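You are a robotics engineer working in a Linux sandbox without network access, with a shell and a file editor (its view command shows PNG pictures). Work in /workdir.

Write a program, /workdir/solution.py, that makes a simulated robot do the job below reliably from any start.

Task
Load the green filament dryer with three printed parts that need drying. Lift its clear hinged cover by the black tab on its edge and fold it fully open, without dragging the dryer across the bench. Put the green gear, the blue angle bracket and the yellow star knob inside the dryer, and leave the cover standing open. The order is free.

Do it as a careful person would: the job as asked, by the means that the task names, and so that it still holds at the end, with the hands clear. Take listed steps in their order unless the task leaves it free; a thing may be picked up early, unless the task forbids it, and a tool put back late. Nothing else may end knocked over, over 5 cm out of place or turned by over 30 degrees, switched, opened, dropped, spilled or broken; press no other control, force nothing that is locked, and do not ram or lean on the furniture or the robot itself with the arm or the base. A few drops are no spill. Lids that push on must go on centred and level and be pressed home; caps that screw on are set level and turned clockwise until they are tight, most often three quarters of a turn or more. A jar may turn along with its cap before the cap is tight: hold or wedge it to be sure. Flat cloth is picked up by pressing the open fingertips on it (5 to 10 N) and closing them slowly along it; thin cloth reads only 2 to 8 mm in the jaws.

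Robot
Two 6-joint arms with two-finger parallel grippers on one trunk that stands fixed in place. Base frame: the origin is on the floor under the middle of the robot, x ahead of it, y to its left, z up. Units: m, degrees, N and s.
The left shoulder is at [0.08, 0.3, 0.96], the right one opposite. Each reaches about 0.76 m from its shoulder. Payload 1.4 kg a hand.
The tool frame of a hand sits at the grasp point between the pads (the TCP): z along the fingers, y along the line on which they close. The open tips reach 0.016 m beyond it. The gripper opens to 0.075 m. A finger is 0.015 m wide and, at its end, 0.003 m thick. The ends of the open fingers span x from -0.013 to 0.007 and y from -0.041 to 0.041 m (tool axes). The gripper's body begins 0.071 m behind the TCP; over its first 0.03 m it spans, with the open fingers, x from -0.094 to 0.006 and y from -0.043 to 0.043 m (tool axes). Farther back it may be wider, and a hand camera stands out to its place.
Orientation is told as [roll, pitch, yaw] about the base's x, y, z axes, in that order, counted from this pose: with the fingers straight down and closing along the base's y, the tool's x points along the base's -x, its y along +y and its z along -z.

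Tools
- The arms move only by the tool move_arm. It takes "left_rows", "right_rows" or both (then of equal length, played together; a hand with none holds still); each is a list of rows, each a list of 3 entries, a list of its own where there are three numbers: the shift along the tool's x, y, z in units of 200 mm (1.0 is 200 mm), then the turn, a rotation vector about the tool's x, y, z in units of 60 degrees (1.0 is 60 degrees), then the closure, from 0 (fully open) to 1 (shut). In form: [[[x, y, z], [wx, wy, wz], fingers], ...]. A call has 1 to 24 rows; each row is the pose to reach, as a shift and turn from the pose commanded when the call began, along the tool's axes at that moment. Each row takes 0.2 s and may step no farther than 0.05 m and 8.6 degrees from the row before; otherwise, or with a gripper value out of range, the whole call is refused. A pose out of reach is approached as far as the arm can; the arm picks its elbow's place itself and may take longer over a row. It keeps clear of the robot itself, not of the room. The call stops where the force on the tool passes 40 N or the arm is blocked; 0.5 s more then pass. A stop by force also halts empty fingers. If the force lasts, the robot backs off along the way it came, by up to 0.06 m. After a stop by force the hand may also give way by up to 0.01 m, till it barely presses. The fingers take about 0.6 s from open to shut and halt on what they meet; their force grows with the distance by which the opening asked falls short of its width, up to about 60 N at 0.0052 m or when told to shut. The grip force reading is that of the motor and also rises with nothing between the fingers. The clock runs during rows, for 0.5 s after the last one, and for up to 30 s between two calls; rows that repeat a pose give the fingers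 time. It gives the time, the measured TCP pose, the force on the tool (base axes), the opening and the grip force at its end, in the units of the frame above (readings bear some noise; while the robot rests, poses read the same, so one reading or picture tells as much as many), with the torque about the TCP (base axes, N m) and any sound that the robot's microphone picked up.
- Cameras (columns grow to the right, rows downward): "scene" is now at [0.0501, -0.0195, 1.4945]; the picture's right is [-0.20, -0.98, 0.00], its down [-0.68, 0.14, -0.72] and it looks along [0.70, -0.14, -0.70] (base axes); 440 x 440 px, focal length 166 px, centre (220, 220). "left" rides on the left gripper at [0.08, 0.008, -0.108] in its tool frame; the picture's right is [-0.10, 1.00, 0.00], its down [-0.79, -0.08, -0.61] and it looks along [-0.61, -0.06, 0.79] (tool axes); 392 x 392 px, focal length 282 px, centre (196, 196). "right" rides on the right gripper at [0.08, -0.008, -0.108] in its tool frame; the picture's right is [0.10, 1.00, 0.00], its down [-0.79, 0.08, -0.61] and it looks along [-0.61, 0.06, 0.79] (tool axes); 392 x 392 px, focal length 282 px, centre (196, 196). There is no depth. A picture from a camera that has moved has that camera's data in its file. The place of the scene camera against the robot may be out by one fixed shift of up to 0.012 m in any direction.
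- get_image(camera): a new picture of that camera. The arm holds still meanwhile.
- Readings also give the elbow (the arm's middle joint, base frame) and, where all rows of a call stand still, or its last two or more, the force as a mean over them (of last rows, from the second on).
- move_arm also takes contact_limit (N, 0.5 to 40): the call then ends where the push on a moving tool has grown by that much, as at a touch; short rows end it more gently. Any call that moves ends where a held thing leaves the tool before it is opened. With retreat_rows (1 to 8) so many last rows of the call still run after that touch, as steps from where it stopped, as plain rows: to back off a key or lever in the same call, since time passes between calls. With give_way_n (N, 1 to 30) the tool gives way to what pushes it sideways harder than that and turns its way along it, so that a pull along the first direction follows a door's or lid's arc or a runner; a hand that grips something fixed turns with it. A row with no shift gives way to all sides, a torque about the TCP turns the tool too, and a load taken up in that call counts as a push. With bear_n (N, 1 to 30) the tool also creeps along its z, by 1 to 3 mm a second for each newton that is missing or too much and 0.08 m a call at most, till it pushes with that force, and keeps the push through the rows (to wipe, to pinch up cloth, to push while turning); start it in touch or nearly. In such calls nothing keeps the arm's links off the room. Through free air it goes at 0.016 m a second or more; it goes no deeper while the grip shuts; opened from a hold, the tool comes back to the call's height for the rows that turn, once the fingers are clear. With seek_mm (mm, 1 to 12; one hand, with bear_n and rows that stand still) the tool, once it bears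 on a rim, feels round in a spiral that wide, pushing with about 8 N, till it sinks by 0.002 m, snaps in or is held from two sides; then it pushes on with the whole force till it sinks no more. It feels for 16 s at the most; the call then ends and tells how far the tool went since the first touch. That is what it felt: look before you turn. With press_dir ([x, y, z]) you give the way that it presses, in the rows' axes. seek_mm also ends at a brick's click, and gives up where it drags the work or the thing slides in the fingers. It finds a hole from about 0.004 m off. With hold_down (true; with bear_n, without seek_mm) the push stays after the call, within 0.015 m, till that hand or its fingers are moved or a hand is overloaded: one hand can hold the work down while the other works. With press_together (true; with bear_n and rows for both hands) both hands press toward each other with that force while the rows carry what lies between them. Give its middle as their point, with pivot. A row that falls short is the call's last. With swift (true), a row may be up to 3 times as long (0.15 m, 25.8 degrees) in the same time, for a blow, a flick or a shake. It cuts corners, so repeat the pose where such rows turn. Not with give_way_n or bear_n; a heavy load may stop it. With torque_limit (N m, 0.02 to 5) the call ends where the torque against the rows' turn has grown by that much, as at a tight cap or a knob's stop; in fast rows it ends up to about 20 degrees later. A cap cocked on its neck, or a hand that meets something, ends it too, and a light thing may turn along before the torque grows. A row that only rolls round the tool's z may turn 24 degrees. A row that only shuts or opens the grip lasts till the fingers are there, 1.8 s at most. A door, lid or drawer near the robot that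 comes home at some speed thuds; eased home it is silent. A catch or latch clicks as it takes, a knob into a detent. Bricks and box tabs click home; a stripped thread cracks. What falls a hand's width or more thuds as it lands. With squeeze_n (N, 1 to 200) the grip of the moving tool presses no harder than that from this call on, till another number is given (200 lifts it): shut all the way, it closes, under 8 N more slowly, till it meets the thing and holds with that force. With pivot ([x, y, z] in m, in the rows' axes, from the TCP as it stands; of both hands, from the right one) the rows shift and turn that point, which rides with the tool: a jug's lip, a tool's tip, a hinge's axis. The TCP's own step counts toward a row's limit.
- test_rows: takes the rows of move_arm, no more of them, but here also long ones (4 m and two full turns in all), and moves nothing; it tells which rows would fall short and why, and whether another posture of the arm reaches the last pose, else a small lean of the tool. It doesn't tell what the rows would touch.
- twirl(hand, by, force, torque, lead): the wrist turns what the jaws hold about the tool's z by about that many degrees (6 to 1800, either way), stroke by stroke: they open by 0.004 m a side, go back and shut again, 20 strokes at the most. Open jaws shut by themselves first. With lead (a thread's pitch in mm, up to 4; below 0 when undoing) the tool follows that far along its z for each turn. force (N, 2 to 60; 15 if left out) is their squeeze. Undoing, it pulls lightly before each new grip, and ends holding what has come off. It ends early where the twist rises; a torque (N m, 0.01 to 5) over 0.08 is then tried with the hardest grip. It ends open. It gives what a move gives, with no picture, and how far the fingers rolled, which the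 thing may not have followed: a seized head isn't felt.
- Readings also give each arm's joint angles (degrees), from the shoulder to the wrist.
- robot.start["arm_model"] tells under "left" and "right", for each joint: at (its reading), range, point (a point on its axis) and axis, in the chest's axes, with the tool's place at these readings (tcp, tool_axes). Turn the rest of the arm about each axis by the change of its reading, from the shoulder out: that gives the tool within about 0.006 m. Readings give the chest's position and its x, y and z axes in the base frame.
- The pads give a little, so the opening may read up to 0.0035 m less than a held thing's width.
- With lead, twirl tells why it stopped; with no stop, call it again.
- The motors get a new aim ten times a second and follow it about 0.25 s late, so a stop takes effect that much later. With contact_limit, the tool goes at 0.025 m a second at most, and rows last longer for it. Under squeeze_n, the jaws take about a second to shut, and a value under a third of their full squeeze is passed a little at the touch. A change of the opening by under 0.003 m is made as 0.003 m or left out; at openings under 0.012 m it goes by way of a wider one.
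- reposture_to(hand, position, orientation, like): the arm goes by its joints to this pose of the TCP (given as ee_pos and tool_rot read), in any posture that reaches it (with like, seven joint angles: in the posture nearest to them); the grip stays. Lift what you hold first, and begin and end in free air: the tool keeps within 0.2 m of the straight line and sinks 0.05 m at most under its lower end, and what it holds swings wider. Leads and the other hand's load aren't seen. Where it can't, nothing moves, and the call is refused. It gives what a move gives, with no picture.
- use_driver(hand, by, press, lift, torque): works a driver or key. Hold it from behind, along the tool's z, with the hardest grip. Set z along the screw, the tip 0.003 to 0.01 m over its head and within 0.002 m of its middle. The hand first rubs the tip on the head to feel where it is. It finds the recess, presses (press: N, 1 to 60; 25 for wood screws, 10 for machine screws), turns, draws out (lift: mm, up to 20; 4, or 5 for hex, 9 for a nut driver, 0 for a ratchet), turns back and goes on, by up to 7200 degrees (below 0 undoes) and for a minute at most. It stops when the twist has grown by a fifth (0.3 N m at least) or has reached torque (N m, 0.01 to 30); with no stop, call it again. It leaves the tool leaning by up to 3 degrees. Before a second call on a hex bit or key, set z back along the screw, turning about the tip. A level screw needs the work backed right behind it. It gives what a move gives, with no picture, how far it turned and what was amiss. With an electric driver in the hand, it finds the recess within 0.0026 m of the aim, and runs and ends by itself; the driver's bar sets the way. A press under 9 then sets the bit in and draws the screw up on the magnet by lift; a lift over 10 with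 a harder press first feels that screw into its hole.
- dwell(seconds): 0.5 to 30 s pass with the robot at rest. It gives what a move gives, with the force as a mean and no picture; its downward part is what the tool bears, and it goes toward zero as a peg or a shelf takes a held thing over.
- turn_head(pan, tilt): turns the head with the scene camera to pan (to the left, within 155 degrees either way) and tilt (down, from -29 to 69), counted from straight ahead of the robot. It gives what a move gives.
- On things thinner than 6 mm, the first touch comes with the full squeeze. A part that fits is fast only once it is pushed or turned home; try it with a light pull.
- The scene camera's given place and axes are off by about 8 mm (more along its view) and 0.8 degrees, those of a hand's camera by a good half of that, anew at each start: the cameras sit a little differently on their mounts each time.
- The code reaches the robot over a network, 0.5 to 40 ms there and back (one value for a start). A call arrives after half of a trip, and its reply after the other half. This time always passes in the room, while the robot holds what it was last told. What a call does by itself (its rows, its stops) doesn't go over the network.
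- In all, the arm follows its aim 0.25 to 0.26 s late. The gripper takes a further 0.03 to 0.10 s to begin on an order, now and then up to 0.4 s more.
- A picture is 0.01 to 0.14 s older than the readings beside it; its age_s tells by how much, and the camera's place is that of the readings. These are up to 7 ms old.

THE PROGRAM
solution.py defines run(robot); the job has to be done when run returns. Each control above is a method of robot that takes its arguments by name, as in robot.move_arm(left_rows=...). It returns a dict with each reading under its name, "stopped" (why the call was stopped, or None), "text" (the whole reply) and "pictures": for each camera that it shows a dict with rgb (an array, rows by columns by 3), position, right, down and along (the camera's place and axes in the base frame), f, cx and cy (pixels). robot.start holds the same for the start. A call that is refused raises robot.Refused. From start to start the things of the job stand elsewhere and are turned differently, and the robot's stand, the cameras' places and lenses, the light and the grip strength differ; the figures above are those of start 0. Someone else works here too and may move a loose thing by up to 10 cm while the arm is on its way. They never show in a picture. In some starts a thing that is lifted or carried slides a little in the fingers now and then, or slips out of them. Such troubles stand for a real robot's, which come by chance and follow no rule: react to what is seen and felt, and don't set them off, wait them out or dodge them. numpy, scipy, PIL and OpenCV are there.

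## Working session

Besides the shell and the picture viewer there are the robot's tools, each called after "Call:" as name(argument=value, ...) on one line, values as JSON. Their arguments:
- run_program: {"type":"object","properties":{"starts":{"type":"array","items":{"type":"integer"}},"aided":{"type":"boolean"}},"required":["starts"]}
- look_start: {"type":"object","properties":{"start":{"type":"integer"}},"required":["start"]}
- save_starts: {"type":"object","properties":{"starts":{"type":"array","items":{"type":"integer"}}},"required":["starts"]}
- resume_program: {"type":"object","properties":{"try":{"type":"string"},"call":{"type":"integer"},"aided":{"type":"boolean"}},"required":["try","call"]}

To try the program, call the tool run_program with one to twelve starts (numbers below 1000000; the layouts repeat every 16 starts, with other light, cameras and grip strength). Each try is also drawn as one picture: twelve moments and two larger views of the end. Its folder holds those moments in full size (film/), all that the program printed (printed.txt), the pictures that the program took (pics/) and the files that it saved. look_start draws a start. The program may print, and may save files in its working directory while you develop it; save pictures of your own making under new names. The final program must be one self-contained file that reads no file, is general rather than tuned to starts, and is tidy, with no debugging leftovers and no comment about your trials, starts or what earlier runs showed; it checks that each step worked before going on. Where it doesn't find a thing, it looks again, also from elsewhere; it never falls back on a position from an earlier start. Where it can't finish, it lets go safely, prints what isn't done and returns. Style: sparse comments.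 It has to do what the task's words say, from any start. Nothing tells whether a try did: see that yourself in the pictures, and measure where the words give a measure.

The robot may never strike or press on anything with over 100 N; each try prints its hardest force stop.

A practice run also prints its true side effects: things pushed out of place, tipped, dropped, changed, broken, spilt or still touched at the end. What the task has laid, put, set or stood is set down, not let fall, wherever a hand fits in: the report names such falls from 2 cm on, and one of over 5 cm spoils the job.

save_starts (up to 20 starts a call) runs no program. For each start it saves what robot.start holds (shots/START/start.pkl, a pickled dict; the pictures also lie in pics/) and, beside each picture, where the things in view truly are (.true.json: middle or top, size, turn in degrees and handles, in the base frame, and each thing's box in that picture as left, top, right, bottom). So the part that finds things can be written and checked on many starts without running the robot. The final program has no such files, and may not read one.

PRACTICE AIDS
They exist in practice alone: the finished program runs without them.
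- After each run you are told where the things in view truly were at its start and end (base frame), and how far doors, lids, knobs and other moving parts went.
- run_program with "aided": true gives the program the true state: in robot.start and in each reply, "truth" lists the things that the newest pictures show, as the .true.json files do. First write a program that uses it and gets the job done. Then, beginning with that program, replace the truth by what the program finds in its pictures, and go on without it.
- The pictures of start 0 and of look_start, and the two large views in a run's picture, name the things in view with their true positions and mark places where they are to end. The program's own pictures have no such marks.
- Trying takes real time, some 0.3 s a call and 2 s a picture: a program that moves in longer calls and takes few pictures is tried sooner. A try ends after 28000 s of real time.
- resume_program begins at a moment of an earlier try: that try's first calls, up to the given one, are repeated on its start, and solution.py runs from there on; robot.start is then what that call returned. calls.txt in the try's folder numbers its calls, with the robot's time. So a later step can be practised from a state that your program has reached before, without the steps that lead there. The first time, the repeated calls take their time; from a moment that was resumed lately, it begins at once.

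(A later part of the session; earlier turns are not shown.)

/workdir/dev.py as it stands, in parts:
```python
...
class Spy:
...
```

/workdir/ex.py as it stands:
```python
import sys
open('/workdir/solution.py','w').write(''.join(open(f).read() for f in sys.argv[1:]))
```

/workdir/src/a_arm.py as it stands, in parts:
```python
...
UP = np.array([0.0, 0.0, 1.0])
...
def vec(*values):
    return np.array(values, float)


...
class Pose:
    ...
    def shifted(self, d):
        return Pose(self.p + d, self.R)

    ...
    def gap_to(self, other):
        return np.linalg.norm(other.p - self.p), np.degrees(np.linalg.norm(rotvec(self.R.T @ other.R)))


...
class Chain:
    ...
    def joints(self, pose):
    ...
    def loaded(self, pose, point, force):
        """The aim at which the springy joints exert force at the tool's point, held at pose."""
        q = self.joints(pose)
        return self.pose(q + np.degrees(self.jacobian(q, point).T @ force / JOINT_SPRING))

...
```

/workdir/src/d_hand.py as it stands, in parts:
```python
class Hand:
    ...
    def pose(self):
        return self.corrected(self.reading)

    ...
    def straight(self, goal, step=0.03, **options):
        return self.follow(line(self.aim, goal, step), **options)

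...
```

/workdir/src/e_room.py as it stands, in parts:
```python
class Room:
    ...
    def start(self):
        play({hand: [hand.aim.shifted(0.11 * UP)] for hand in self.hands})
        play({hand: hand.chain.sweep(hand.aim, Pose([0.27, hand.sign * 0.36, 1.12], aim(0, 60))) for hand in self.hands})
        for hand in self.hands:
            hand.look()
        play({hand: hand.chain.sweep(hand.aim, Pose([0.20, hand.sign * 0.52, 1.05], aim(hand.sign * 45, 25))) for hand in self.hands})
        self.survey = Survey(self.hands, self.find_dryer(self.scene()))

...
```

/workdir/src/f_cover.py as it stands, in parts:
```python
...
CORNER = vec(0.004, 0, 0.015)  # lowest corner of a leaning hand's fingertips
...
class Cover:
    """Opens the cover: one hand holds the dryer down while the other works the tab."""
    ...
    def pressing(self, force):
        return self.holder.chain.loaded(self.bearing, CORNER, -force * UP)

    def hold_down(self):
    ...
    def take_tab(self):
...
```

Call:
run_program(starts=[0], aided=true)

```text
start 0: the program crashed; ended at 46 s after 36 calls; force stops 0; side effects: dryer is still touched; dryer lid is still touched; picture: runs/011_start0/film.png
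truly, at the start (base frame, m): filament dryer lid middle [0.57, 0.0, 0.955], turned to -0.0 degrees (shut 0.0, open 98.0); plastic gear middle [0.36, -0.196, 0.858], turned 153.0 degrees; filament dryer well top [0.575, 0.0, 0.88], turned -90.0 degrees; plastic bracket middle [0.495, 0.16, 0.868], turned 10.0 degrees; yellow knob middle [0.559, 0.177, 0.867], turned -5.0 degrees; filament dryer middle [0.553, 0.0, 0.885], turned -90.0 degrees; plywood blank middle [0.404, -0.31, 0.853], turned -91.0 degrees; plywood blank middle [0.404, -0.422, 0.853], turned -87.0 degrees; filament spool middle [0.469, 0.405, 0.882], turned 157.0 degrees; filament dryer heat dial middle [0.391, -0.084, 0.878], turned to 0.0 degrees (shut 0.0, open 120.0); plywood blank middle [0.404, -0.534, 0.853], turned -93.0 degrees; laser engraver lid middle [0.707, -0.41, 0.987], turned to 0.0 degrees (shut 0.0, open 88.0)
truly, at the end (base frame, m): filament dryer lid middle [0.57, 0.0, 0.955], turned to 0.0 degrees (shut 0.0, open 98.0); plastic gear middle [0.36, -0.196, 0.858], turned 153.0 degrees; filament dryer middle [0.552, 0.0, 0.885], turned -90.0 degrees; filament dryer heat dial middle [0.391, -0.084, 0.878], turned to 0.0 degrees (shut 0.0, open 120.0); filament dryer switch middle [0.394, 0.09, 0.882], turned to -7.0 degrees (shut -7.0, open 7.0); plywood blank middle [0.404, -0.31, 0.853], turned -91.0 degrees; filament dryer plug middle [0.82, 0.0, 0.871], turned -90.0 degrees; filament spool middle [0.469, 0.405, 0.882], turned 157.0 degrees; laser engraver lid middle [0.707, -0.41, 0.987], turned to 0.0 degrees (shut 0.0, open 88.0)
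truly, parts that move: filament dryer lid turns from 0 (shut) to 98 (open) degrees: -0 at the start, -0 to 0.1 on the way, 0 at the end; filament dryer heat dial turns from 0 (shut) to 120 (open) degrees: 0 at the start, 0 to 0 on the way, 0 at the end; laser engraver lid turns from 0 (shut) to 88 (open) degrees: 0 at the start, 0 to 0 on the way, 0 at the end; laser engraver switch turns from -7 (shut) to 7 (open) degrees: -7 at the start, -7 to -7 on the way, -7 at the end; filament dryer switch turns from -7 (shut) to 7 (open) degrees: -7 at the start, -7 to -7 on the way, -7 at the end
Traceback (most recent call last):
  File "solution.py", line 713, in run
    room=Room(Spy(robot)); room.start(); Cover(room).open()
                                         ~~~~~~~~~~~~~~~~^^
  File "solution.py", line 659, in open
    raise Failed("catch")
<run_path>.Failed: catch
```

```bash
cd /workdir && grep -v find_dryer runs/011_start0/dev.txt | tail -n +13 | cut -c1-200
```

```text
   survey True [ 0.7  0.2  0.1  1.2 -1.   2.5] [ 0.3992 -0.0001 -0.6584]
10 r 16.9 open>hold_down>swing [ 0.372 -0.106  0.978] e [ 0. -1. -0.] F [2. 2. 1.] gap 0.075 0.0   lid -0.0 ([0.553, 0.0, 0.885], -90.0, 0)
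   fit 11 open>hold_down>sight_dryer>look>calibrate dark share 0.81 at [ 0.0067 -0.0048 -0.0047] moved [ 6.7 -4.8 -4.7] [-0.1  0.1  0.1]
   fit 12 open>hold_down>sight_dryer olive share 0.56 at [0.3987 0.0035 0.849 ] moved [-0.5  3.6 -1. ] [ 0.5  0.7 -0. ]
   survey True [ 0.2  0.3 -0.1  0.8 -0.9  3.4] [ 0.4027 -0.0001 -0.4346]
12 r 19.1 open>hold_down>swing [ 0.413 -0.106  0.954] e [-3. -1.  1.] F [-4. -1. -1.] gap 0.0 43.0   lid -0.0 ([0.553, 0.0, 0.885], -90.0, 0)
13 r 20.1 open>hold_down>settle>shift [ 0.421 -0.103  0.948] e [1. 0. 8.] F [-0.  0.  3.] gap 0.0 43.1   lid -0.0 ([0.553, 0.0, 0.885], -90.0, 0)
14 r 20.8 open>hold_down>settle>shift [ 0.415 -0.104  0.937] e [1. 1. 5.] F [-1.  1. -0.] gap 0.0 42.9   lid -0.0 ([0.553, 0.0, 0.885], -90.0, 0)
15 r 21.5 open>hold_down>settle>shift [ 0.416 -0.104  0.938] e [0. 1. 1.] F [-2. -0. -0.] gap 0.0 43.0   lid -0.0 ([0.553, 0.0, 0.885], -90.0, 0)
16 r 22.2 open>hold_down>settle>shift [ 0.416 -0.104  0.938] e [-1.  1. -2.] F [0. 1. 0.] gap 0.0 43.3   lid -0.0 ([0.553, 0.0, 0.885], -90.0, 0)
17 r 23.1 open>hold_down>shift [ 0.418 -0.103  0.936] e [2. 2. 6.] F [0. 1. 2.] gap 0.0 43.1   lid -0.0 ([0.553, 0.0, 0.885], -90.0, 0)
18 r 24.7 open>hold_down [ 0.42  -0.103  0.935] e [19. 11. 26.] F [1. 0. 5.] gap 0.0 43.5   lid -0.0 ([0.553, 0.0, 0.885], -90.0, 0)
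19 l 27.0 open>take_tab>face_dryer>swing [0.27  0.3   1.081] e [-0.  0.  1.] F [-0.  3. -1.] gap 0.075 0.1   lid -0.0 ([0.553, 0.0, 0.885], -90.0, 0)
20 l 30.1 open>take_tab>face_dryer>swing [0.35  0.023 0.982] e [-3.  2.  2.] F [ 0. -1.  1.] gap 0.075 0.1   lid -0.0 ([0.553, 0.0, 0.885], -90.0, 0)
   fit 13 take_tab>face_dryer>sight_dryer>look>calibrate dark share 0.78 at [ 0.0038  0.0021 -0.0045] moved [ 3.8  2.1 -4.5] [ 0.1 -0.  -0.1]
   fit 14 open>take_tab>face_dryer>sight_dryer olive share 0.79 at [ 0.4034 -0.0117  0.8525] moved [  0.7 -11.7   2.5] [-3.7  0.7  2.8]
   survey True [-0.4  0.1  0.2  0.4  1.4 -3.6] [ 0.4028 -0.0003 -0.367 ]
22 l 32.3 open>take_tab>swing [0.387 0.001 0.954] e [-6.  1. -1.] F [-2.  3. -1.] gap 0.075 0.1   lid -0.0 ([0.553, 0.0, 0.885], -90.0, 0)
   fit 15 open>take_tab>sight_dryer>look>calibrate dark share 0.78 at [ 0.0038  0.0021 -0.0045] moved [ 3.8  2.1 -4.5] [ 0.1 -0.  -0.1]
   fit 16 open>take_tab>sight_dryer olive share 0.81 at [0.4024 0.0015 0.8506] moved [-0.4  1.8  0.6] [-0.2  0.7  0.2]
   survey True [-0.6  0.2  0.2  0.2  1.7 -3.6] [ 0.4029 -0.0004 -0.3315]
24 l 34.2 open>take_tab>settle>shift [0.413 0.001 0.946] e [-3.  2.  1.] F [-4.  4. -2.] gap 0.075 0.0   lid -0.0 ([0.553, 0.0, 0.885], -90.0, 0)
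25 l 34.9 open>take_tab>settle>shift [ 0.413 -0.002  0.947] e [-0. -1.  4.] F [ 1. -3.  2.] gap 0.075 0.1   lid -0.0 ([0.553, 0.0, 0.885], -90.0, 0)
26 l 35.6 open>take_tab>settle>shift [ 0.412 -0.001  0.943] e [ 1. -2.  3.] F [ 3. -4.  2.] gap 0.075 0.1   lid -0.0 ([0.553, 0.0, 0.885], -90.0, 0)
27 l 36.4 open>take_tab>settle>shift [0.41  0.001 0.941] e [ 1. -1.  0.] F [ 1.  0. -1.] gap 0.075 0.1   lid -0.0 ([0.553, 0.0, 0.885], -90.0, 0)
   fit 17 open>take_tab>sight_dryer>look>calibrate dark share 0.78 at [ 0.0038  0.0021 -0.0045] moved [ 3.8  2.1 -4.5] [ 0.1 -0.  -0.1]
   fit 18 open>take_tab>sight_dryer olive share 0.79 at [0.4015 0.0003 0.8506] moved [-1.4  0.7  0.6] [-0.3  0.2 -0.4]
   survey True [-0.7  0.3  0.2  0.2  1.9 -3.5] [ 0.4027 -0.0001 -0.3197]
29 l 38.3 open>take_tab>settle>shift [0.42  0.003 0.942] e [-1.  1.  5.] F [-4.  4. -0.] gap 0.075 0.1   lid -0.0 ([0.553, 0.0, 0.885], -90.0, 0)
30 l 39.0 open>take_tab>settle>shift [0.421 0.    0.938] e [-1.  0.  5.] F [-5.  6. -3.] gap 0.075 0.1   lid -0.0 ([0.553, 0.0, 0.885], -90.0, 0)
31 l 40.5 open>take_tab>grip [0.422 0.    0.938] e [-1.  0.  5.] F [-3.  2.  1.] gap 0.0558 42.8   lid 0.0 ([0.553, 0.0, 0.885], -90.0, 0)
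32 l 42.1 open>unlatch [0.423 0.001 0.94 ] e [-21.  13. -35.] F [-5.  4. -8.] gap 0.0558 43.2   lid 0.1 ([0.553, 0.0, 0.885], -90.0, 0)
32 r 42.1 open>unlatch [ 0.419 -0.104  0.934] e [36. 20. 45.] F [1. 1. 9.] gap 0.0 43.0   lid 0.1 ([0.553, 0.0, 0.885], -90.0, 0)
33 l 43.0 open>unlatch [0.423 0.    0.941] e [-28.  17. -52.] F [ 2. -2. -9.] gap 0.0558 43.4   lid 0.1 ([0.553, 0.0, 0.885], -90.0, 0)
33 r 43.0 open>unlatch [ 0.418 -0.105  0.933] e [49. 26. 58.] F [ 1.  1. 11.] gap 0.0 43.0   lid 0.1 ([0.553, 0.0, 0.885], -90.0, 0)
34 l 44.0 open>unlatch [0.424 0.001 0.942] e [-33.  20. -69.] F [ -6.   6. -13.] gap 0.0558 42.9   lid 0.1 ([0.553, 0.0, 0.885], -90.0, 0)
34 r 44.0 open>unlatch [ 0.416 -0.104  0.931] e [62. 35. 69.] F [-2. -1. 13.] gap 0.0 43.3   lid 0.1 ([0.553, 0.0, 0.885], -90.0, 0)
35 l 45.0 open>unlatch [0.424 0.001 0.943] e [-38.  22. -87.] F [ -4.   4. -16.] gap 0.0558 43.2   lid 0.1 ([0.553, 0.0, 0.885], -90.0, 0)
35 r 45.0 open>unlatch [ 0.417 -0.106  0.93 ] e [78. 42. 79.] F [ 0. -0. 17.] gap 0.0 43.1   lid 0.1 ([0.553, 0.0, 0.885], -90.0, 0)
36 l 46.4 open>unlatch [0.421 0.001 0.939] e [0. 0. 0.] F [ 0.  0. -2.] gap 0.056 43.0 stopped in row 2 (right hand): the arm was blocked; the commanded pose is now the measured one  lid 0.0 ([0.552, 
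36 r 46.4 open>unlatch [ 0.422 -0.101  0.938] e [0. 0. 0.] F [ 0. -0.  2.] gap 0.0 42.4 stopped in row 2 (right hand): the arm was blocked; the commanded pose is now the measured one  lid 0.0 ([0.552,
```

View /workdir/runs/011_start0/film.png

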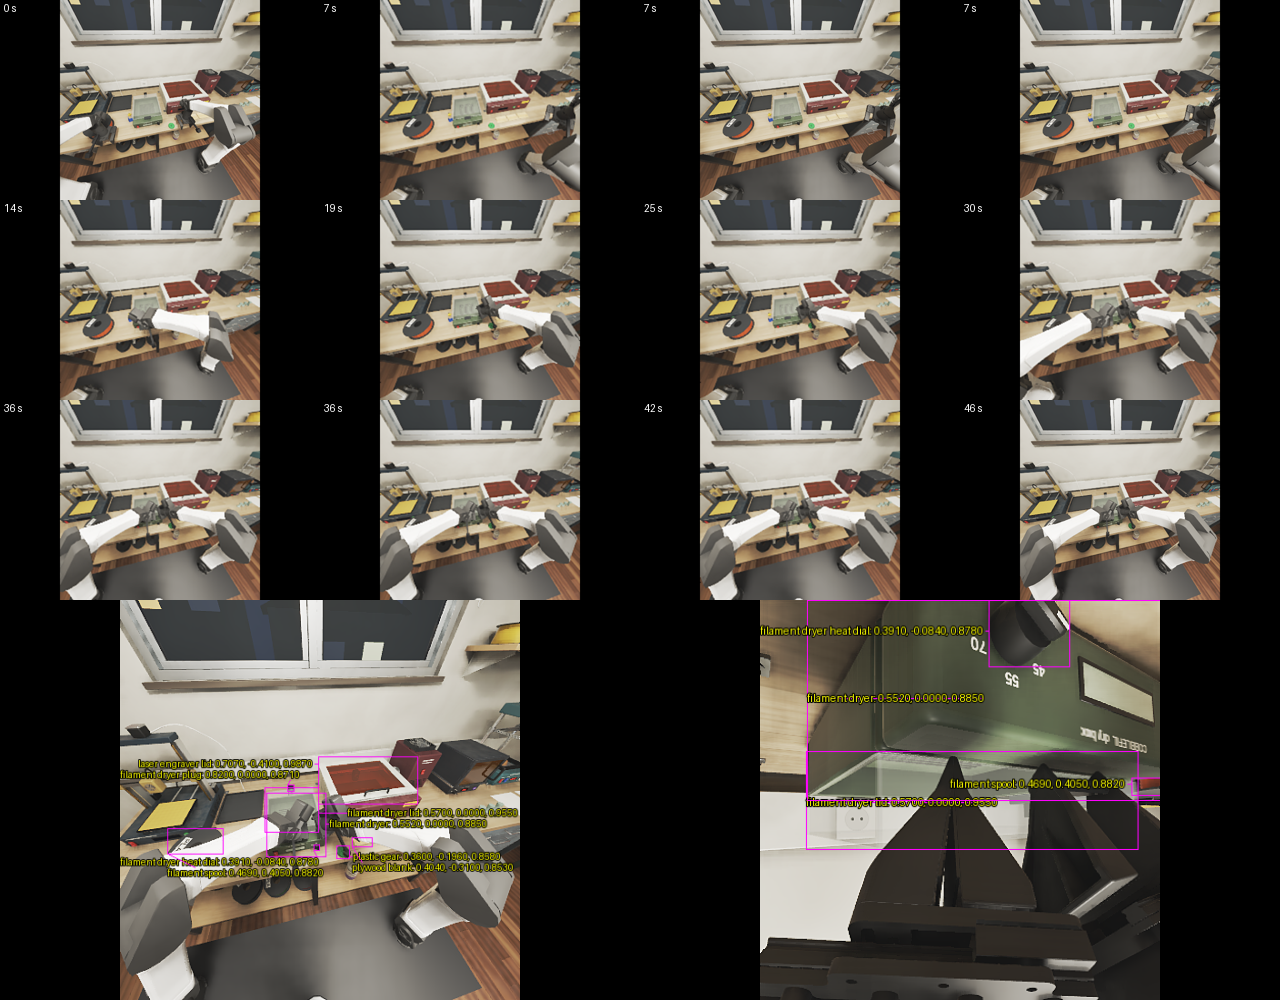

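```bash
cd /workdir && grep -l blocked runs/*/printed.txt runs/*/calls.txt 2>/dev/null; for r in 006 007; do echo == $r; cut -c1-190 runs/${r}_start0/printed.txt | head -40; done; tail -3 runs/011_start0/calls.txt | cut -c1-400
```

```text
== 006
l 1.2 [0.306 0.303 0.985] e [-1.2  0.4 -3.9] [-0.   0.9  0. ] F [-0.4, 0.4, -3.2] gap 0.075 0.0   
r 2.3 [ 0.306 -0.302  0.984] e [-2.6 -0.9 -5.4] [ 0.   0.9 -0.1] F [-0.1, 0.4, -3.2] gap 0.075 0.0   
l 4.9 [0.34  0.    0.979] e [-1.5  1.5  0.8] [-0.   0.4  0.1] F [-1.7, 2.7, -1.4] gap 0.075 0.0   
l 5.9 [0.39  0.    0.959] e [-2.8  1.1  1.5] [ 0.3 -0.1  0.3] F [-6.1, 4.6, -1.7] gap 0.075 0.0   
l 7.2 [0.422 0.    0.94 ] e [-4.3  1.8  3. ] [ 0.1 -0.2  0.2] F [-4.0, 2.6, -1.7] gap 0.075 0.0   
l 8.9 [0.422 0.    0.94 ] e [-2.5 -2.9  2.3] [-0.9 -0.1 -0.2] F [-0.1, -0.7, 0.9] gap 0.056 40.3   
r 10.9 [ 0.381 -0.139  0.974] e [ 0.2 -0.5 -0.8] [ 0.4  0.4 -0.2] F [4.7, 1.5, 2.8] gap 0.0 46.0   
r 12.6 [ 0.411 -0.109  0.942] e [-4.  -2.4 -2.5] [-0.3  0.4  0.5] F [-3.1, -3.3, -0.4] gap 0.0 46.1   
r 16.2 [ 0.411 -0.109  0.942] e [17.7 31.4 -8.5] [ 8.8 -8.1  2.6] F [-13.8, -4.7, 18.4] gap 0.0 46.0   
clock: 16.2
left_ee_pos: [0.4195, -0.0029, 0.9424]
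left_tool_rot: [-1.2, -40.1, 0.6]
left_wrist_force: [0.0, -0.1, 0.6]
left_mean force: [-0.06, -0.61, 0.66]
left_moment: [-0.21, -0.06, -0.06]
left_finger_gap: 0.056
left_grasp_force: 40.5
left_joint angles: [46.4, 24.1, 0.0, 88.7, 36.5, 117.2, 39.0]
left_elbow: [0.1481, 0.2081, 1.201]
right_ee_pos: [0.4284, -0.0775, 0.9339]
right_tool_rot: [7.7, -56.0, 21.6]
right_wrist_force: [-13.8, -4.7, 18.4]
right_mean force: [-5.7, -2.03, 11.65]
right_still pressing with: 20
right_moment: [0.36, -0.02, 0.0]
right_finger_gap: 0.0
right_grasp_force: 46.0
right_joint angles: [30.5, 2.8, 0.0, 129.4, -8.5, 89.7, 5.0]
right_elbow: [0.088, -0.283, 1.2241]
right joints allow a turn about the tool's z of: [120.0, -120.0]
chest position: [-0.0006, -0.0001, 0.9599]
chest axes: [[1.0, 0.0, 0.0006], [0.0, 1.0, 0.0001], [-0.0006, -0.0001, 1.0]]
head pan, tilt: [-11.4, 44.2]
l 17.3 [0.421 0.    0.954] e [ -1.7  -3.3 -11. ] [-0.8  1.  -0.2] F [-3.2, 4.8, -6.1] gap 0.056 40.2   
   lid 3 0.0 [0.552, 0.0, 0.885] -90.0 0 [-13.3, -5.1, 19.4] ['right_still pressing with', "left joints allow a turn about the tool's z of"]
l 18.7 [0.422 0.    0.968] e [ -3.9  -3.8 -23.9] [-0.8  2.4 -0.2] F [-1.3, 4.4, -10.5] gap 0.056 40.1   
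   lid 6 0.1 [0.552, 0.0, 0.885] -90.0 0 [-17.4, -8.3, 19.9] ['right_still pressing with', "left joints allow a turn about the tool's z of"]
l 19.8 [0.425 0.    0.982] e [ -6.1  -3.3 -37.3] [-0.4  4.5  0.1] F [-2.1, 5.2, -13.9] gap 0.056 40.5   
   lid 9 0.2 [0.553, 0.001, 0.885] -90.0 0 [-15.1, -6.1, 21.0] ['right_still pressing with', "left joints allow a turn about the tool's z of"]
l 20.9 [0.428 0.    0.996] e [ -8.1  -1.2 -48.2] [0.2 6.5 0.4] F [-1.3, 6.8, -18.6] gap 0.056 39.4   
== 007
r 22.8 [ 0.433 -0.072  0.954] e [  4.3   0.  -18. ] [-2.3  0.4  0.1] F [-3.6, 0.2, 7.1] gap 0.0 45.6   
   lid 7.0 [0.556, 0.004, 0.885] -91.0 0 [0.4251, 0.0012, 0.9783] [4.0, -1.4, -4.8]
r 23.7 [ 0.428 -0.077  0.974] e [  6.  -14.4 -36.2] [-6.1  2.9 -3.1] F [-0.5, -0.1, 2.6] gap 0.0 46.0   
   lid 7.5 [0.556, 0.004, 0.885] -91.0 0 [0.4256, 0.0009, 0.9803] [2.9, -0.7, -4.0]
r 24.4 [ 0.423 -0.082  0.994] e [ -4.1 -18.6 -55. ] [-8.8  7.  -3.1] F [1.0, 0.0, 0.2] gap 0.0 46.2   
   lid 7.6 [0.556, 0.004, 0.885] -91.0 0 [0.4256, 0.0009, 0.9807] [2.2, -0.5, -3.9]
r 25.8 [ 0.373 -0.182  1.014] e [-11.4 -17.6 -41.3] [-11.7  10.6  -3.5] F [2.8, 2.0, 0.9] gap 0.0 46.5   
   lid 7.8 [0.556, 0.004, 0.885] -91.0 0 [0.4256, 0.0008, 0.9817] [2.7, -0.3, -4.3]
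l 26.7 [0.432 0.    1.01 ] e [ -6.6   0.7 -27.3] [0.1 5.  0.2] F [2.0, -0.3, -3.7] gap 0.0563 19.4   
   lid 8.1 [0.556, 0.004, 0.885] -91.0 0 [0.4258, 0.0007, 0.983] [2.0, -0.3, -3.7]
l 28.3 [0.444 0.002 1.032] e [-10.   -0.1 -18.8] [-0.5  4.6 -0.2] F [-0.1, -0.1, -2.2] gap 0.056 19.0   
   lid 14.7 [0.556, 0.004, 0.885] -91.0 0 [0.4336, 0.0019, 1.0137] [-0.1, -0.1, -2.2]
l 29.9 [0.466 0.002 1.074] e [-10.7   2.  -12.6] [ 1.3  3.8 -1.4] F [-3.0, 2.4, 0.0] gap 0.0563 19.5   
   lid 25.8 [0.556, 0.004, 0.885] -91.0 0 [0.4553, 0.004, 1.0614] [-3.0, 2.4, 0.0]
l 31.5 [0.496 0.002 1.111] e [-8.8  3.1 -6. ] [ 2.6  2.4 -1.3] F [-0.7, -0.8, 3.0] gap 0.0568 22.2   
   lid 36.8 [0.556, 0.004, 0.885] -91.0 0 [0.4869, 0.0051, 1.1051] [-0.7, -0.8, 3.0]
l 33.0 [0.532 0.002 1.142] e [-7.7  3.1  0.3] [ 1.2  1.4 -1.2] F [-7.6, 7.6, -2.7] gap 0.057 23.8   
   lid 47.3 [0.556, 0.004, 0.885] -91.0 0 [0.5243, 0.0051, 1.1427] [-7.6, 7.6, -2.7]
l 34.5 [0.574 0.002 1.167] e [-6.8  3.1  4.8] [ 1.4  0.5 -0.4] F [-6.2, 6.0, -1.0] gap 0.057 17.9   
   lid 57.7 [0.556, 0.004, 0.885] -91.0 0 [0.5667, 0.0051, 1.1717] [-6.2, 6.0, -1.0]
l 36.1 [0.619 0.002 1.184] e [-5.5  1.9  8.5] [ 0.8 -0.2 -0.2] F [-6.5, 5.5, -1.0] gap 0.057 17.6   
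   lid 68.3 [0.556, 0.004, 0.885] -91.0 0 [0.6136, 0.0039, 1.1926] [-6.5, 5.5, -1.0]
l 37.6 [0.648 0.002 1.191] e [-4.8  2.2 10.8] [ 0.  -0.6 -0.3] F [-7.7, 5.1, -1.0] gap 0.0568 15.6   
   lid 74.5 [0.556, 0.004, 0.885] -91.0 0 [0.643, 0.0042, 1.2014] [-7.7, 5.1, -1.0]
l 39.2 [0.677 0.002 1.194] e [-4.7  1.9 12.8] [-0.4 -0.8 -0.5] F [-6.5, 5.2, -1.4] gap 0.0565 14.7   
   lid 80.7 [0.556, 0.004, 0.885] -91.0 0 [0.6725, 0.0039, 1.2069] [-6.5, 5.2, -1.4]
l 40.6 [0.677 0.002 1.194] e [-4.9  1.7 13.3] [-0.3 -1.  -0.4] F [-2.5, 1.3, 0.8] gap 0.0745 0.1   
   lid 80.7 [0.556, 0.004, 0.885] -91.0 0 [0.6723, 0.0037, 1.2074] [-2.5, 1.3, 0.8]
   lid 80.7 [0.556, 0.004, 0.885] -91.0 0 [0.6723, 0.0037, 1.2074] [-2.5, 1.3, 0.8]
l 43.2 [0.577 0.002 1.164] e [ 2.  -3.5 -3.7] [ 0.2  0.2 -0.4] F [6.7, -5.0, 0.1] gap 0.0745 0.0   
   lid 64.8 [0.556, 0.004, 0.885] -91.0 0 [0.5792, -0.0015, 1.1604] [6.7, -5.0, 0.1]
l 46.0 [0.45 0.05 1.  ] e [-16.2 -12.6   6.6] [-1.5  1.1 -3.6] F [-8.3, 0.5, -0.7] gap 0.0747 0.8   
34 44.0 s move_arm
35 45.0 s move_arm
36 46.4 s move_arm
```

```bash
cd /workdir && cat > e7.py <<'E'
def lag(h,tag):
    dq=h.chain.joints(h.command)-h.chain.joints(h.reading); d,a=h.reading.gap_to(h.command)
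    return f"{tag} lag {d*1000:.0f}mm {a:.1f}deg dq {dq.round(1)} F {h.robot.last[h.side+'_wrist_force']}"
def run(robot):
    room=Room(Spy(robot)); room.start(); c=Cover(room); c.hold_down(); c.take_tab()
    h=c.holder
    for name,d in (('vert',vec(0,0,-1)),('fwd',vec(0.3,0.1,-1)),('back',vec(-0.2,-0.1,-1))):
        for P in np.r_[8,12:32]:
            last=lag(h,f'{name} {P}')
            if not h.straight(h.chain.loaded(c.bearing,CORNER,P*d),0.015): break
        print(last,h.robot.last['stopped']); h.straight(c.bearing.shifted(0.015*UP)); h.straight(c.bearing,0.01)
    h.straight(c.pressing(12),0.015)
    h=c.puller; rest=h.aim
    for z in np.r_[30:140:6]:
        last=lag(h,f'up {z}')
        if not h.straight(rest.shifted(z/1000*UP),0.01) or h.pose.p[2]>0.96: break
    print(last,lag(h,'after'),h.robot.last['stopped'])
E
python3 ex.py src/*.py dev.py e7.py
```

```text
(no output)
```

Call:
run_program(starts=[0], aided=true)

```text
start 0: the program ran to its end; ended at 66 s after 57 calls; force stops 0; side effects: dryer is still touched; dryer lid is still touched; picture: runs/012_start0/film.png
truly, at the start (base frame, m): filament dryer lid middle [0.57, 0.0, 0.955], turned to -0.0 degrees (shut 0.0, open 98.0); plastic gear middle [0.36, -0.196, 0.858], turned 153.0 degrees; filament dryer well top [0.575, 0.0, 0.88], turned -90.0 degrees; plastic bracket middle [0.495, 0.16, 0.868], turned 10.0 degrees; yellow knob middle [0.559, 0.177, 0.867], turned -5.0 degrees; filament dryer middle [0.553, 0.0, 0.885], turned -90.0 degrees; plywood blank middle [0.404, -0.31, 0.853], turned -91.0 degrees; plywood blank middle [0.404, -0.422, 0.853], turned -87.0 degrees; filament spool middle [0.469, 0.405, 0.882], turned 157.0 degrees; filament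 dryer heat dial middle [0.391, -0.084, 0.878], turned to 0.0 degrees (shut 0.0, open 120.0); plywood blank middle [0.404, -0.534, 0.853], turned -93.0 degrees; laser engraver lid middle [0.707, -0.41, 0.987], turned to 0.0 degrees (shut 0.0, open 88.0)
truly, at the end (base frame, m): filament dryer lid middle [0.573, 0.0, 0.965], turned to 4.3 degrees (shut 0.0, open 98.0); plastic gear middle [0.36, -0.196, 0.858], turned 153.0 degrees; filament dryer middle [0.553, 0.0, 0.885], turned -90.0 degrees; filament dryer heat dial middle [0.391, -0.084, 0.878], turned to 0.0 degrees (shut 0.0, open 120.0); filament dryer switch middle [0.394, 0.09, 0.882], turned to -7.0 degrees (shut -7.0, open 7.0); plywood blank middle [0.404, -0.31, 0.853], turned -91.0 degrees; filament dryer plug middle [0.82, 0.0, 0.871], turned -90.0 degrees; filament spool middle [0.469, 0.405, 0.882], turned 157.0 degrees; laser engraver lid middle [0.707, -0.41, 0.987], turned to 0.0 degrees (shut 0.0, open 88.0)
truly, parts that move: filament dryer lid turns from 0 (shut) to 98 (open) degrees: -0 at the start, -0 to 4.3 on the way, 4.3 at the end; filament dryer heat dial turns from 0 (shut) to 120 (open) degrees: 0 at the start, 0 to 0 on the way, 0 at the end; laser engraver lid turns from 0 (shut) to 88 (open) degrees: 0 at the start, 0 to 0 on the way, 0 at the end; laser engraver switch turns from -7 (shut) to 7 (open) degrees: -7 at the start, -7 to -7 on the way, -7 at the end; filament dryer switch turns from -7 (shut) to 7 (open) degrees: -7 at the start, -7 to -7 on the way, -7 at the end
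vert 16 lag 111mm 22.2deg dq [ 0.   4.4  4.2 13.6 -1.3  0.2] F [0.7, 0.5, 15.0] stopped in row 1 (right hand): the arm was blocked; the commanded pose is now the measured one
fwd 24 lag 117mm 23.0deg dq [-0.3  5.5  4.2 13.2 -2.2  0.7] F [-1.6, 0.3, 19.0] stopped in row 1 (right hand): the arm was blocked; the commanded pose is now the measured one
back 12 lag 74mm 14.4deg dq [ 0.2  3.   3.   8.4  0.4 -0. ] F [0.6, -0.6, 13.3] stopped in row 3 (right hand): the arm was blocked; the commanded pose is now the measured one
up 36 lag 11mm 1.1deg dq [-0.2 -1.1 -0.6  0.6  0.5 -0. ] F [1.2, 2.3, -3.9] after lag 12mm 1.2deg dq [-0.3 -1.2 -0.6  0.6  0.5  0. ] F [-0.6, 4.3, -6.9] None
```

```bash
cd /workdir && grep -v fit runs/012_start0/dev.txt | tail -n 27 | cut -c1-170 | sed 's/stopped in row/S/; s/the arm was blocked.*one//'
```

```text
31 r 41.1  [ 0.42  -0.103  0.931] e [72. 39. 75.] F [ 1.  0. 15.] gap 0.0 43.1   lid 0.0 ([0.553, 0.0, 0.885], -90.0, 0)
32 r 42.5  [ 0.424 -0.098  0.938] e [0. 0. 0.] F [-0. -0.  0.] gap 0.0 43.1 S 1 (right hand): 
33 r 43.2  [ 0.415 -0.104  0.936] e [ 0.  0. -5.] F [ 2.  2. -2.] gap 0.0 42.7   lid 0.0 ([0.553, 0.0, 0.885], -90.0, 0)
34 r 44.1  [ 0.417 -0.103  0.936] e [ 2.  2. 10.] F [3. 1. 4.] gap 0.0 43.1   lid 0.0 ([0.553, 0.0, 0.885], -90.0, 0)
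35 r 45.3  [ 0.422 -0.105  0.934] e [26. 15. 40.] F [-2.  0.  9.] gap 0.0 43.0   lid 0.0 ([0.553, 0.0, 0.885], -90.0, 0)
36 r 46.2  [ 0.426 -0.106  0.933] e [40. 22. 54.] F [ 0.  2. 12.] gap 0.0 43.0   lid 0.0 ([0.553, 0.0, 0.885], -90.0, 0)
37 r 46.9  [ 0.427 -0.106  0.931] e [44. 23. 56.] F [-4. -0. 10.] gap 0.0 43.2   lid -0.0 ([0.553, 0.0, 0.885], -90.0, 0)
38 r 47.6  [ 0.427 -0.105  0.931] e [47. 26. 60.] F [-3. -0. 12.] gap 0.0 42.6   lid -0.0 ([0.553, 0.0, 0.885], -90.0, 0)
39 r 48.4  [ 0.427 -0.105  0.931] e [49. 28. 63.] F [-4. -2. 13.] gap 0.0 42.8   lid -0.0 ([0.553, 0.0, 0.885], -90.0, 0)
40 r 49.1  [ 0.427 -0.105  0.931] e [52. 30. 66.] F [-1.  1. 14.] gap 0.0 42.9   lid -0.0 ([0.553, 0.0, 0.885], -90.0, 0)
41 r 49.8  [ 0.427 -0.106  0.931] e [55. 32. 69.] F [-2.  0. 16.] gap 0.0 43.5   lid -0.0 ([0.553, 0.0, 0.885], -90.0, 0)
42 r 50.6  [ 0.427 -0.106  0.931] e [58. 34. 72.] F [ 1.  0. 16.] gap 0.0 43.1   lid -0.0 ([0.553, 0.0, 0.885], -90.0, 0)
43 r 51.3  [ 0.427 -0.105  0.93 ] e [61. 36. 75.] F [-2.  1. 17.] gap 0.0 43.4   lid -0.0 ([0.553, 0.0, 0.885], -90.0, 0)
44 r 52.0  [ 0.427 -0.105  0.93 ] e [64. 38. 78.] F [-3.  0. 17.] gap 0.0 43.2   lid -0.0 ([0.553, 0.0, 0.885], -90.0, 0)
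45 r 52.8  [ 0.427 -0.105  0.929] e [67. 40. 80.] F [-2. -0. 17.] gap 0.0 42.6   lid -0.0 ([0.553, 0.0, 0.885], -90.0, 0)
46 r 53.5  [ 0.425 -0.106  0.928] e [68. 42. 81.] F [-0.  1. 18.] gap 0.0 43.3   lid -0.0 ([0.553, 0.0, 0.885], -90.0, 0)
47 r 54.2  [ 0.425 -0.106  0.925] e [71. 44. 82.] F [-2.  0. 19.] gap 0.0 42.9   lid -0.0 ([0.553, 0.0, 0.885], -90.0, 0)
48 r 55.4  [ 0.43  -0.098  0.935] e [0. 0. 0.] F [-2.  0.  5.] gap 0.0 43.1 S 1 (right hand): 
49 r 56.1  [ 0.417 -0.107  0.936] e [ 2. -2. -5.] F [ 1.  1. -1.] gap 0.0 42.5   lid -0.0 ([0.553, 0.0, 0.885], -90.0, 0)
50 r 57.1  [ 0.418 -0.107  0.935] e [ 3. -3.  9.] F [0. 1. 5.] gap 0.0 43.4   lid 0.0 ([0.553, 0.0, 0.885], -90.0, 0)
51 r 58.6  [ 0.418 -0.108  0.932] e [47. 20. 53.] F [ 1. -1. 13.] gap 0.0 43.0   lid -0.0 ([0.553, 0.0, 0.885], -90.0, 0)
52 r 60.2  [ 0.426 -0.103  0.94 ] e [0. 0. 0.] F [0. 0. 1.] gap 0.0 43.6 S 3 (right hand):   l
53 r 61.0  [ 0.414 -0.107  0.936] e [-1. -3. -4.] F [ 2.  1. -1.] gap 0.0 42.9   lid 0.0 ([0.553, 0.0, 0.885], -90.0, 0)
54 r 61.9  [ 0.414 -0.107  0.935] e [-1. -2.  9.] F [-1. -2.  6.] gap 0.0 43.2   lid 0.0 ([0.553, 0.0, 0.885], -90.0, 0)
55 r 63.6  [ 0.415 -0.107  0.931] e [52. 27. 64.] F [ 1. -0. 15.] gap 0.0 43.2   lid 0.0 ([0.553, 0.0, 0.885], -90.0, 0)
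56 l 64.9  [ 0.425 -0.001  0.956] e [  0.   0. -11.] F [ 1.  2. -4.] gap 0.056 43.6   lid 3.2 ([0.553, 0.0, 0.885], -90.0, 0)
57 l 65.7  [ 0.425 -0.001  0.961] e [  1.   1. -12.] F [-1.  4. -7.] gap 0.056 43.4   lid 4.3 ([0.553, 0.0, 0.885], -90.0, 0)
```

```bash
cd /workdir && for r in 004 005; do echo == $r; grep -E '^[lr] |lid' runs/${r}_start0/printed.txt | cut -c1-150 | sed -n 4,24p; done; echo; grep -E '^[lr] |   lid' runs/006_start0/printed.txt | tail -n +16 | head -8| cut -c1-150; grep -v fit runs/012_start0/dev.txt | sed -n '20,30p' | cut -c1-170
```

```text
== 004
l 5.5 [0.379 0.    0.946] e [ 0.3 -1.9  6.3] [-0.4 -0.5  0.2] F [-2.0, -1.5, 2.5] gap 0.075 0.0   
l 7.1 [0.419 0.    0.939] e [-4.2  1.3  1.2] [ 0.2 -0.   0. ] F [-4.1, 4.7, 0.3] gap 0.075 0.0   
l 10.2 [0.419 0.    0.939] e [-2.9 -3.1  1.8] [-0.9 -0.  -0.5] F [-2.8, 0.7, -1.1] gap 0.0565 6.9   
l 11.8 [0.425 0.    0.984] e [ -8.8  -1.6 -38.3] [ 1.8  5.  -2.1] F [3.1, -3.5, -11.6] gap 0.057 10.7   
   lid 10 0.1 [0.552, 0.001, 0.885]
l 14.9 [0.44  0.    1.029] e [-2.1 -0.9 -1.6] [-0.1  0.3 -0.4] F [0.2, -0.6, -2.1] gap 0.029 0.1 stopped in row 5 (left hand): the held thing left the
   lid 20 -0.0 [0.549, 0.004, 0.885]
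l 16.6 [0.463 0.    1.072] e [-2.7 -1.6 -1.1] [-0. -0.  0.] F [-4.2, 5.9, -2.8] gap 0.0 11.9   
   lid 30 -0.0 [0.549, 0.004, 0.885]
l 18.1 [0.493 0.    1.109] e [-3.5  1.7  0.5] [ 0.2  0.1 -0. ] F [-4.1, 3.1, -1.3] gap 0.0 11.5   
   lid 40 -0.0 [0.549, 0.004, 0.885]
l 19.8 [0.529 0.    1.141] e [-3.2 -0.4  1.2] [-0.3 -0.1  0.2] F [-6.7, 5.7, -2.1] gap 0.0 11.9   
   lid 50 -0.0 [0.549, 0.004, 0.885]
l 21.4 [0.571 0.    1.166] e [-3.4  1.1  0.6] [-0.3  0.4  0.3] F [-5.1, 4.2, -1.5] gap 0.0 12.0   
   lid 60 -0.0 [0.549, 0.004, 0.885]
l 22.9 [0.616 0.    1.184] e [-4.   1.3  0.2] [-0.4  0.3  0.1] F [-7.1, 4.3, -2.3] gap 0.0 11.9   
   lid 70 -0.0 [0.549, 0.004, 0.885]
l 24.5 [0.664 0.    1.193] e [-3.8  0.6  4.3] [-0.6 -0.1  0.3] F [-8.7, 6.1, -3.5] gap 0.0 11.3   
   lid 80 -0.0 [0.549, 0.004, 0.885]
l 26.1 [0.664 0.    1.193] e [-2.8  0.2  5.5] [-0.5 -0.4  0. ] F [-0.7, 0.3, 0.1] gap 0.0745 0.0   
   lid -0.0
== 005
l 5.6 [0.379 0.    0.946] e [-0.6 -2.7  6.5] [-0.6 -0.4 -0. ] F [-3.0, 2.5, 1.4] gap 0.075 0.0   
l 7.1 [0.423 0.    0.937] e [-2.7  0.7  3.2] [-0.3 -0.3  0.1] F [-4.1, 3.2, -1.0] gap 0.075 0.0   
l 8.8 [0.423 0.    0.937] e [-1.7 -3.3  3.1] [-0.9 -0.2 -0.3] F [-2.5, 3.5, -0.4] gap 0.0565 31.4   
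l 10.4 [0.42  0.    0.951] e [-0.3 -4.7 -9.4] [-1.   1.3 -0.5] F [3.0, -2.9, -2.3] gap 0.0565 31.6   
   lid 3 0.0 [0.552, 0.0, 0.885] -90.0 0 [-0.08, 0.06, 0.07] []
l 11.9 [0.421 0.    0.965] e [ -2.3  -4.8 -22.6] [-1.   2.8 -0.7] F [4.6, -3.9, -6.6] gap 0.0565 31.7   
   lid 6 0.0 [0.552, 0.0, 0.885] -90.0 0 [-0.22, 0.01, 0.28] []
l 13.5 [0.424 0.    0.979] e [ -4.8  -4.7 -36. ] [-1.   4.4 -0.6] F [4.2, -3.0, -9.5] gap 0.0565 31.9   
   lid 9 0.1 [0.552, 0.0, 0.885] -90.0 0 [-0.54, 0.07, 0.32] []
l 15.0 [0.427 0.    0.993] e [ -8.5  -2.2 -48.8] [-0.2  6.3 -0.7] F [4.8, -6.9, -11.9] gap 0.0565 31.4   
   lid 12 0.1 [0.552, 0.001, 0.885] -90.0 0 [-0.8, 0.05, 0.47] []
l 16.6 [0.432 0.    1.007] e [-13.9   3.3 -61. ] [ 3.   8.6 -1.2] F [2.2, -3.7, -10.5] gap 0.0563 31.4   
   lid 15 0.1 [0.551, 0.004, 0.885] -92.0 0 [-0.72, 0.28, 0.21] []
l 18.1 [0.436 0.    1.02 ] e [-17.7   4.8 -73.9] [ 3.3 10.4 -1.4] F [1.6, -1.7, -14.4] gap 0.0563 30.9   
   lid 18 0.1 [0.551, 0.005, 0.885] -92.0 0 [-0.98, 0.12, 0.33] []
l 19.6 [0.444 0.    1.038] e [-22.    7.9 -85. ] [ 5.4 12.2 -2.3] F [1.3, -1.8, -15.1] gap 0.0563 31.0   
   lid 22 0.1 [0.554, 0.007, 0.89] -93.0 2 [-0.79, 0.33, 0.38] []
l 22.5 [0.463 0.    1.072] e [-1.1 -1.4 -0.9] [ 0.   0.3 -0.4] F [-0.7, 0.3, 0.7] gap 0.001 0.0 stopped in row 5 (left hand): the held thing left the 
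   lid 30 -0.0 [0.561, 0.009, 0.885] -95.0 0 [0.02, -0.01, 0.09] []
l 24.1 [ 0.462 -0.001  1.071] e [-1.  -1.   0.2] [-0.   0.  -0.1] F [0.6, -0.8, -1.3] gap 0.075 0.1   
   lid -0.0

l 20.9 [0.428 0.    0.996] e [ -8.1  -1.2 -48.2] [0.2 6.5 0.4] F [-1.3, 6.8, -18.6] gap 0.056 39.4   
   lid 12 0.6 [0.554, 0.002, 0.885] -90.0 0 [-15.0, -6.9, 19.9] ['right_still pressing with', "left joints allow a turn about the tool's z of"]
l 22.1 [0.432 0.    1.01 ] e [ -6.9   1.  -32.1] [-0.   5.8  0.2] F [3.1, 0.3, -5.0] gap 0.056 40.3   
   lid 15 7.1 [0.556, 0.004, 0.885] -91.0 0 [-11.7, -3.3, 16.7] ['right_still pressing with', "left joints allow a turn about the tool's z of"]
20 l 30.6 take_tab>swing [ 0.389 -0.001  0.953] e [-3. -1. -2.] F [-3.  3. -1.] gap 0.075 0.1   lid -0.0 ([0.553, 0.0, 0.885], -90.0, 0)
   survey True [-0.7  0.2  0.2  0.2  1.8 -3.6] [ 0.403  -0.0002 -0.4014]
22 l 32.6 take_tab>settle>shift [0.411 0.003 0.947] e [-3.  2.  1.] F [-1.  0.  2.] gap 0.075 0.1   lid -0.0 ([0.553, 0.0, 0.885], -90.0, 0)
23 l 33.3 take_tab>settle>shift [0.411 0.    0.943] e [-3.  2. -0.] F [-3.  2. -3.] gap 0.075 0.0   lid -0.0 ([0.553, 0.0, 0.885], -90.0, 0)
   survey True [-0.7  0.3  0.1  0.2  2.  -3.5] [ 0.4031  0.0001 -0.4467]
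25 l 35.3 take_tab>settle>shift [0.422 0.001 0.938] e [-3.  3.  1.] F [-4.  4. -1.] gap 0.075 0.1   lid -0.0 ([0.553, 0.0, 0.885], -90.0, 0)
26 l 36.9 take_tab>grip [0.424 0.    0.939] e [0. 2. 2.] F [-3.  3. -0.] gap 0.0558 42.7   lid -0.0 ([0.553, 0.0, 0.885], -90.0, 0)
27 r 38.0  [ 0.42  -0.102  0.933] e [39. 21. 49.] F [-4. -1.  8.] gap 0.0 43.1   lid -0.0 ([0.553, 0.0, 0.885], -90.0, 0)
28 r 38.9  [ 0.42  -0.102  0.931] e [57. 32. 64.] F [-2. -1. 13.] gap 0.0 43.4   lid 0.0 ([0.553, 0.0, 0.885], -90.0, 0)
29 r 39.6  [ 0.42  -0.103  0.931] e [63. 33. 68.] F [-3. -0. 13.] gap 0.0 43.0   lid 0.0 ([0.553, 0.0, 0.885], -90.0, 0)
30 r 40.4  [ 0.42  -0.103  0.931] e [67. 36. 72.] F [-1.  0. 14.] gap 0.0 42.8   lid -0.0 ([0.553, 0.0, 0.885], -90.0, 0)
```

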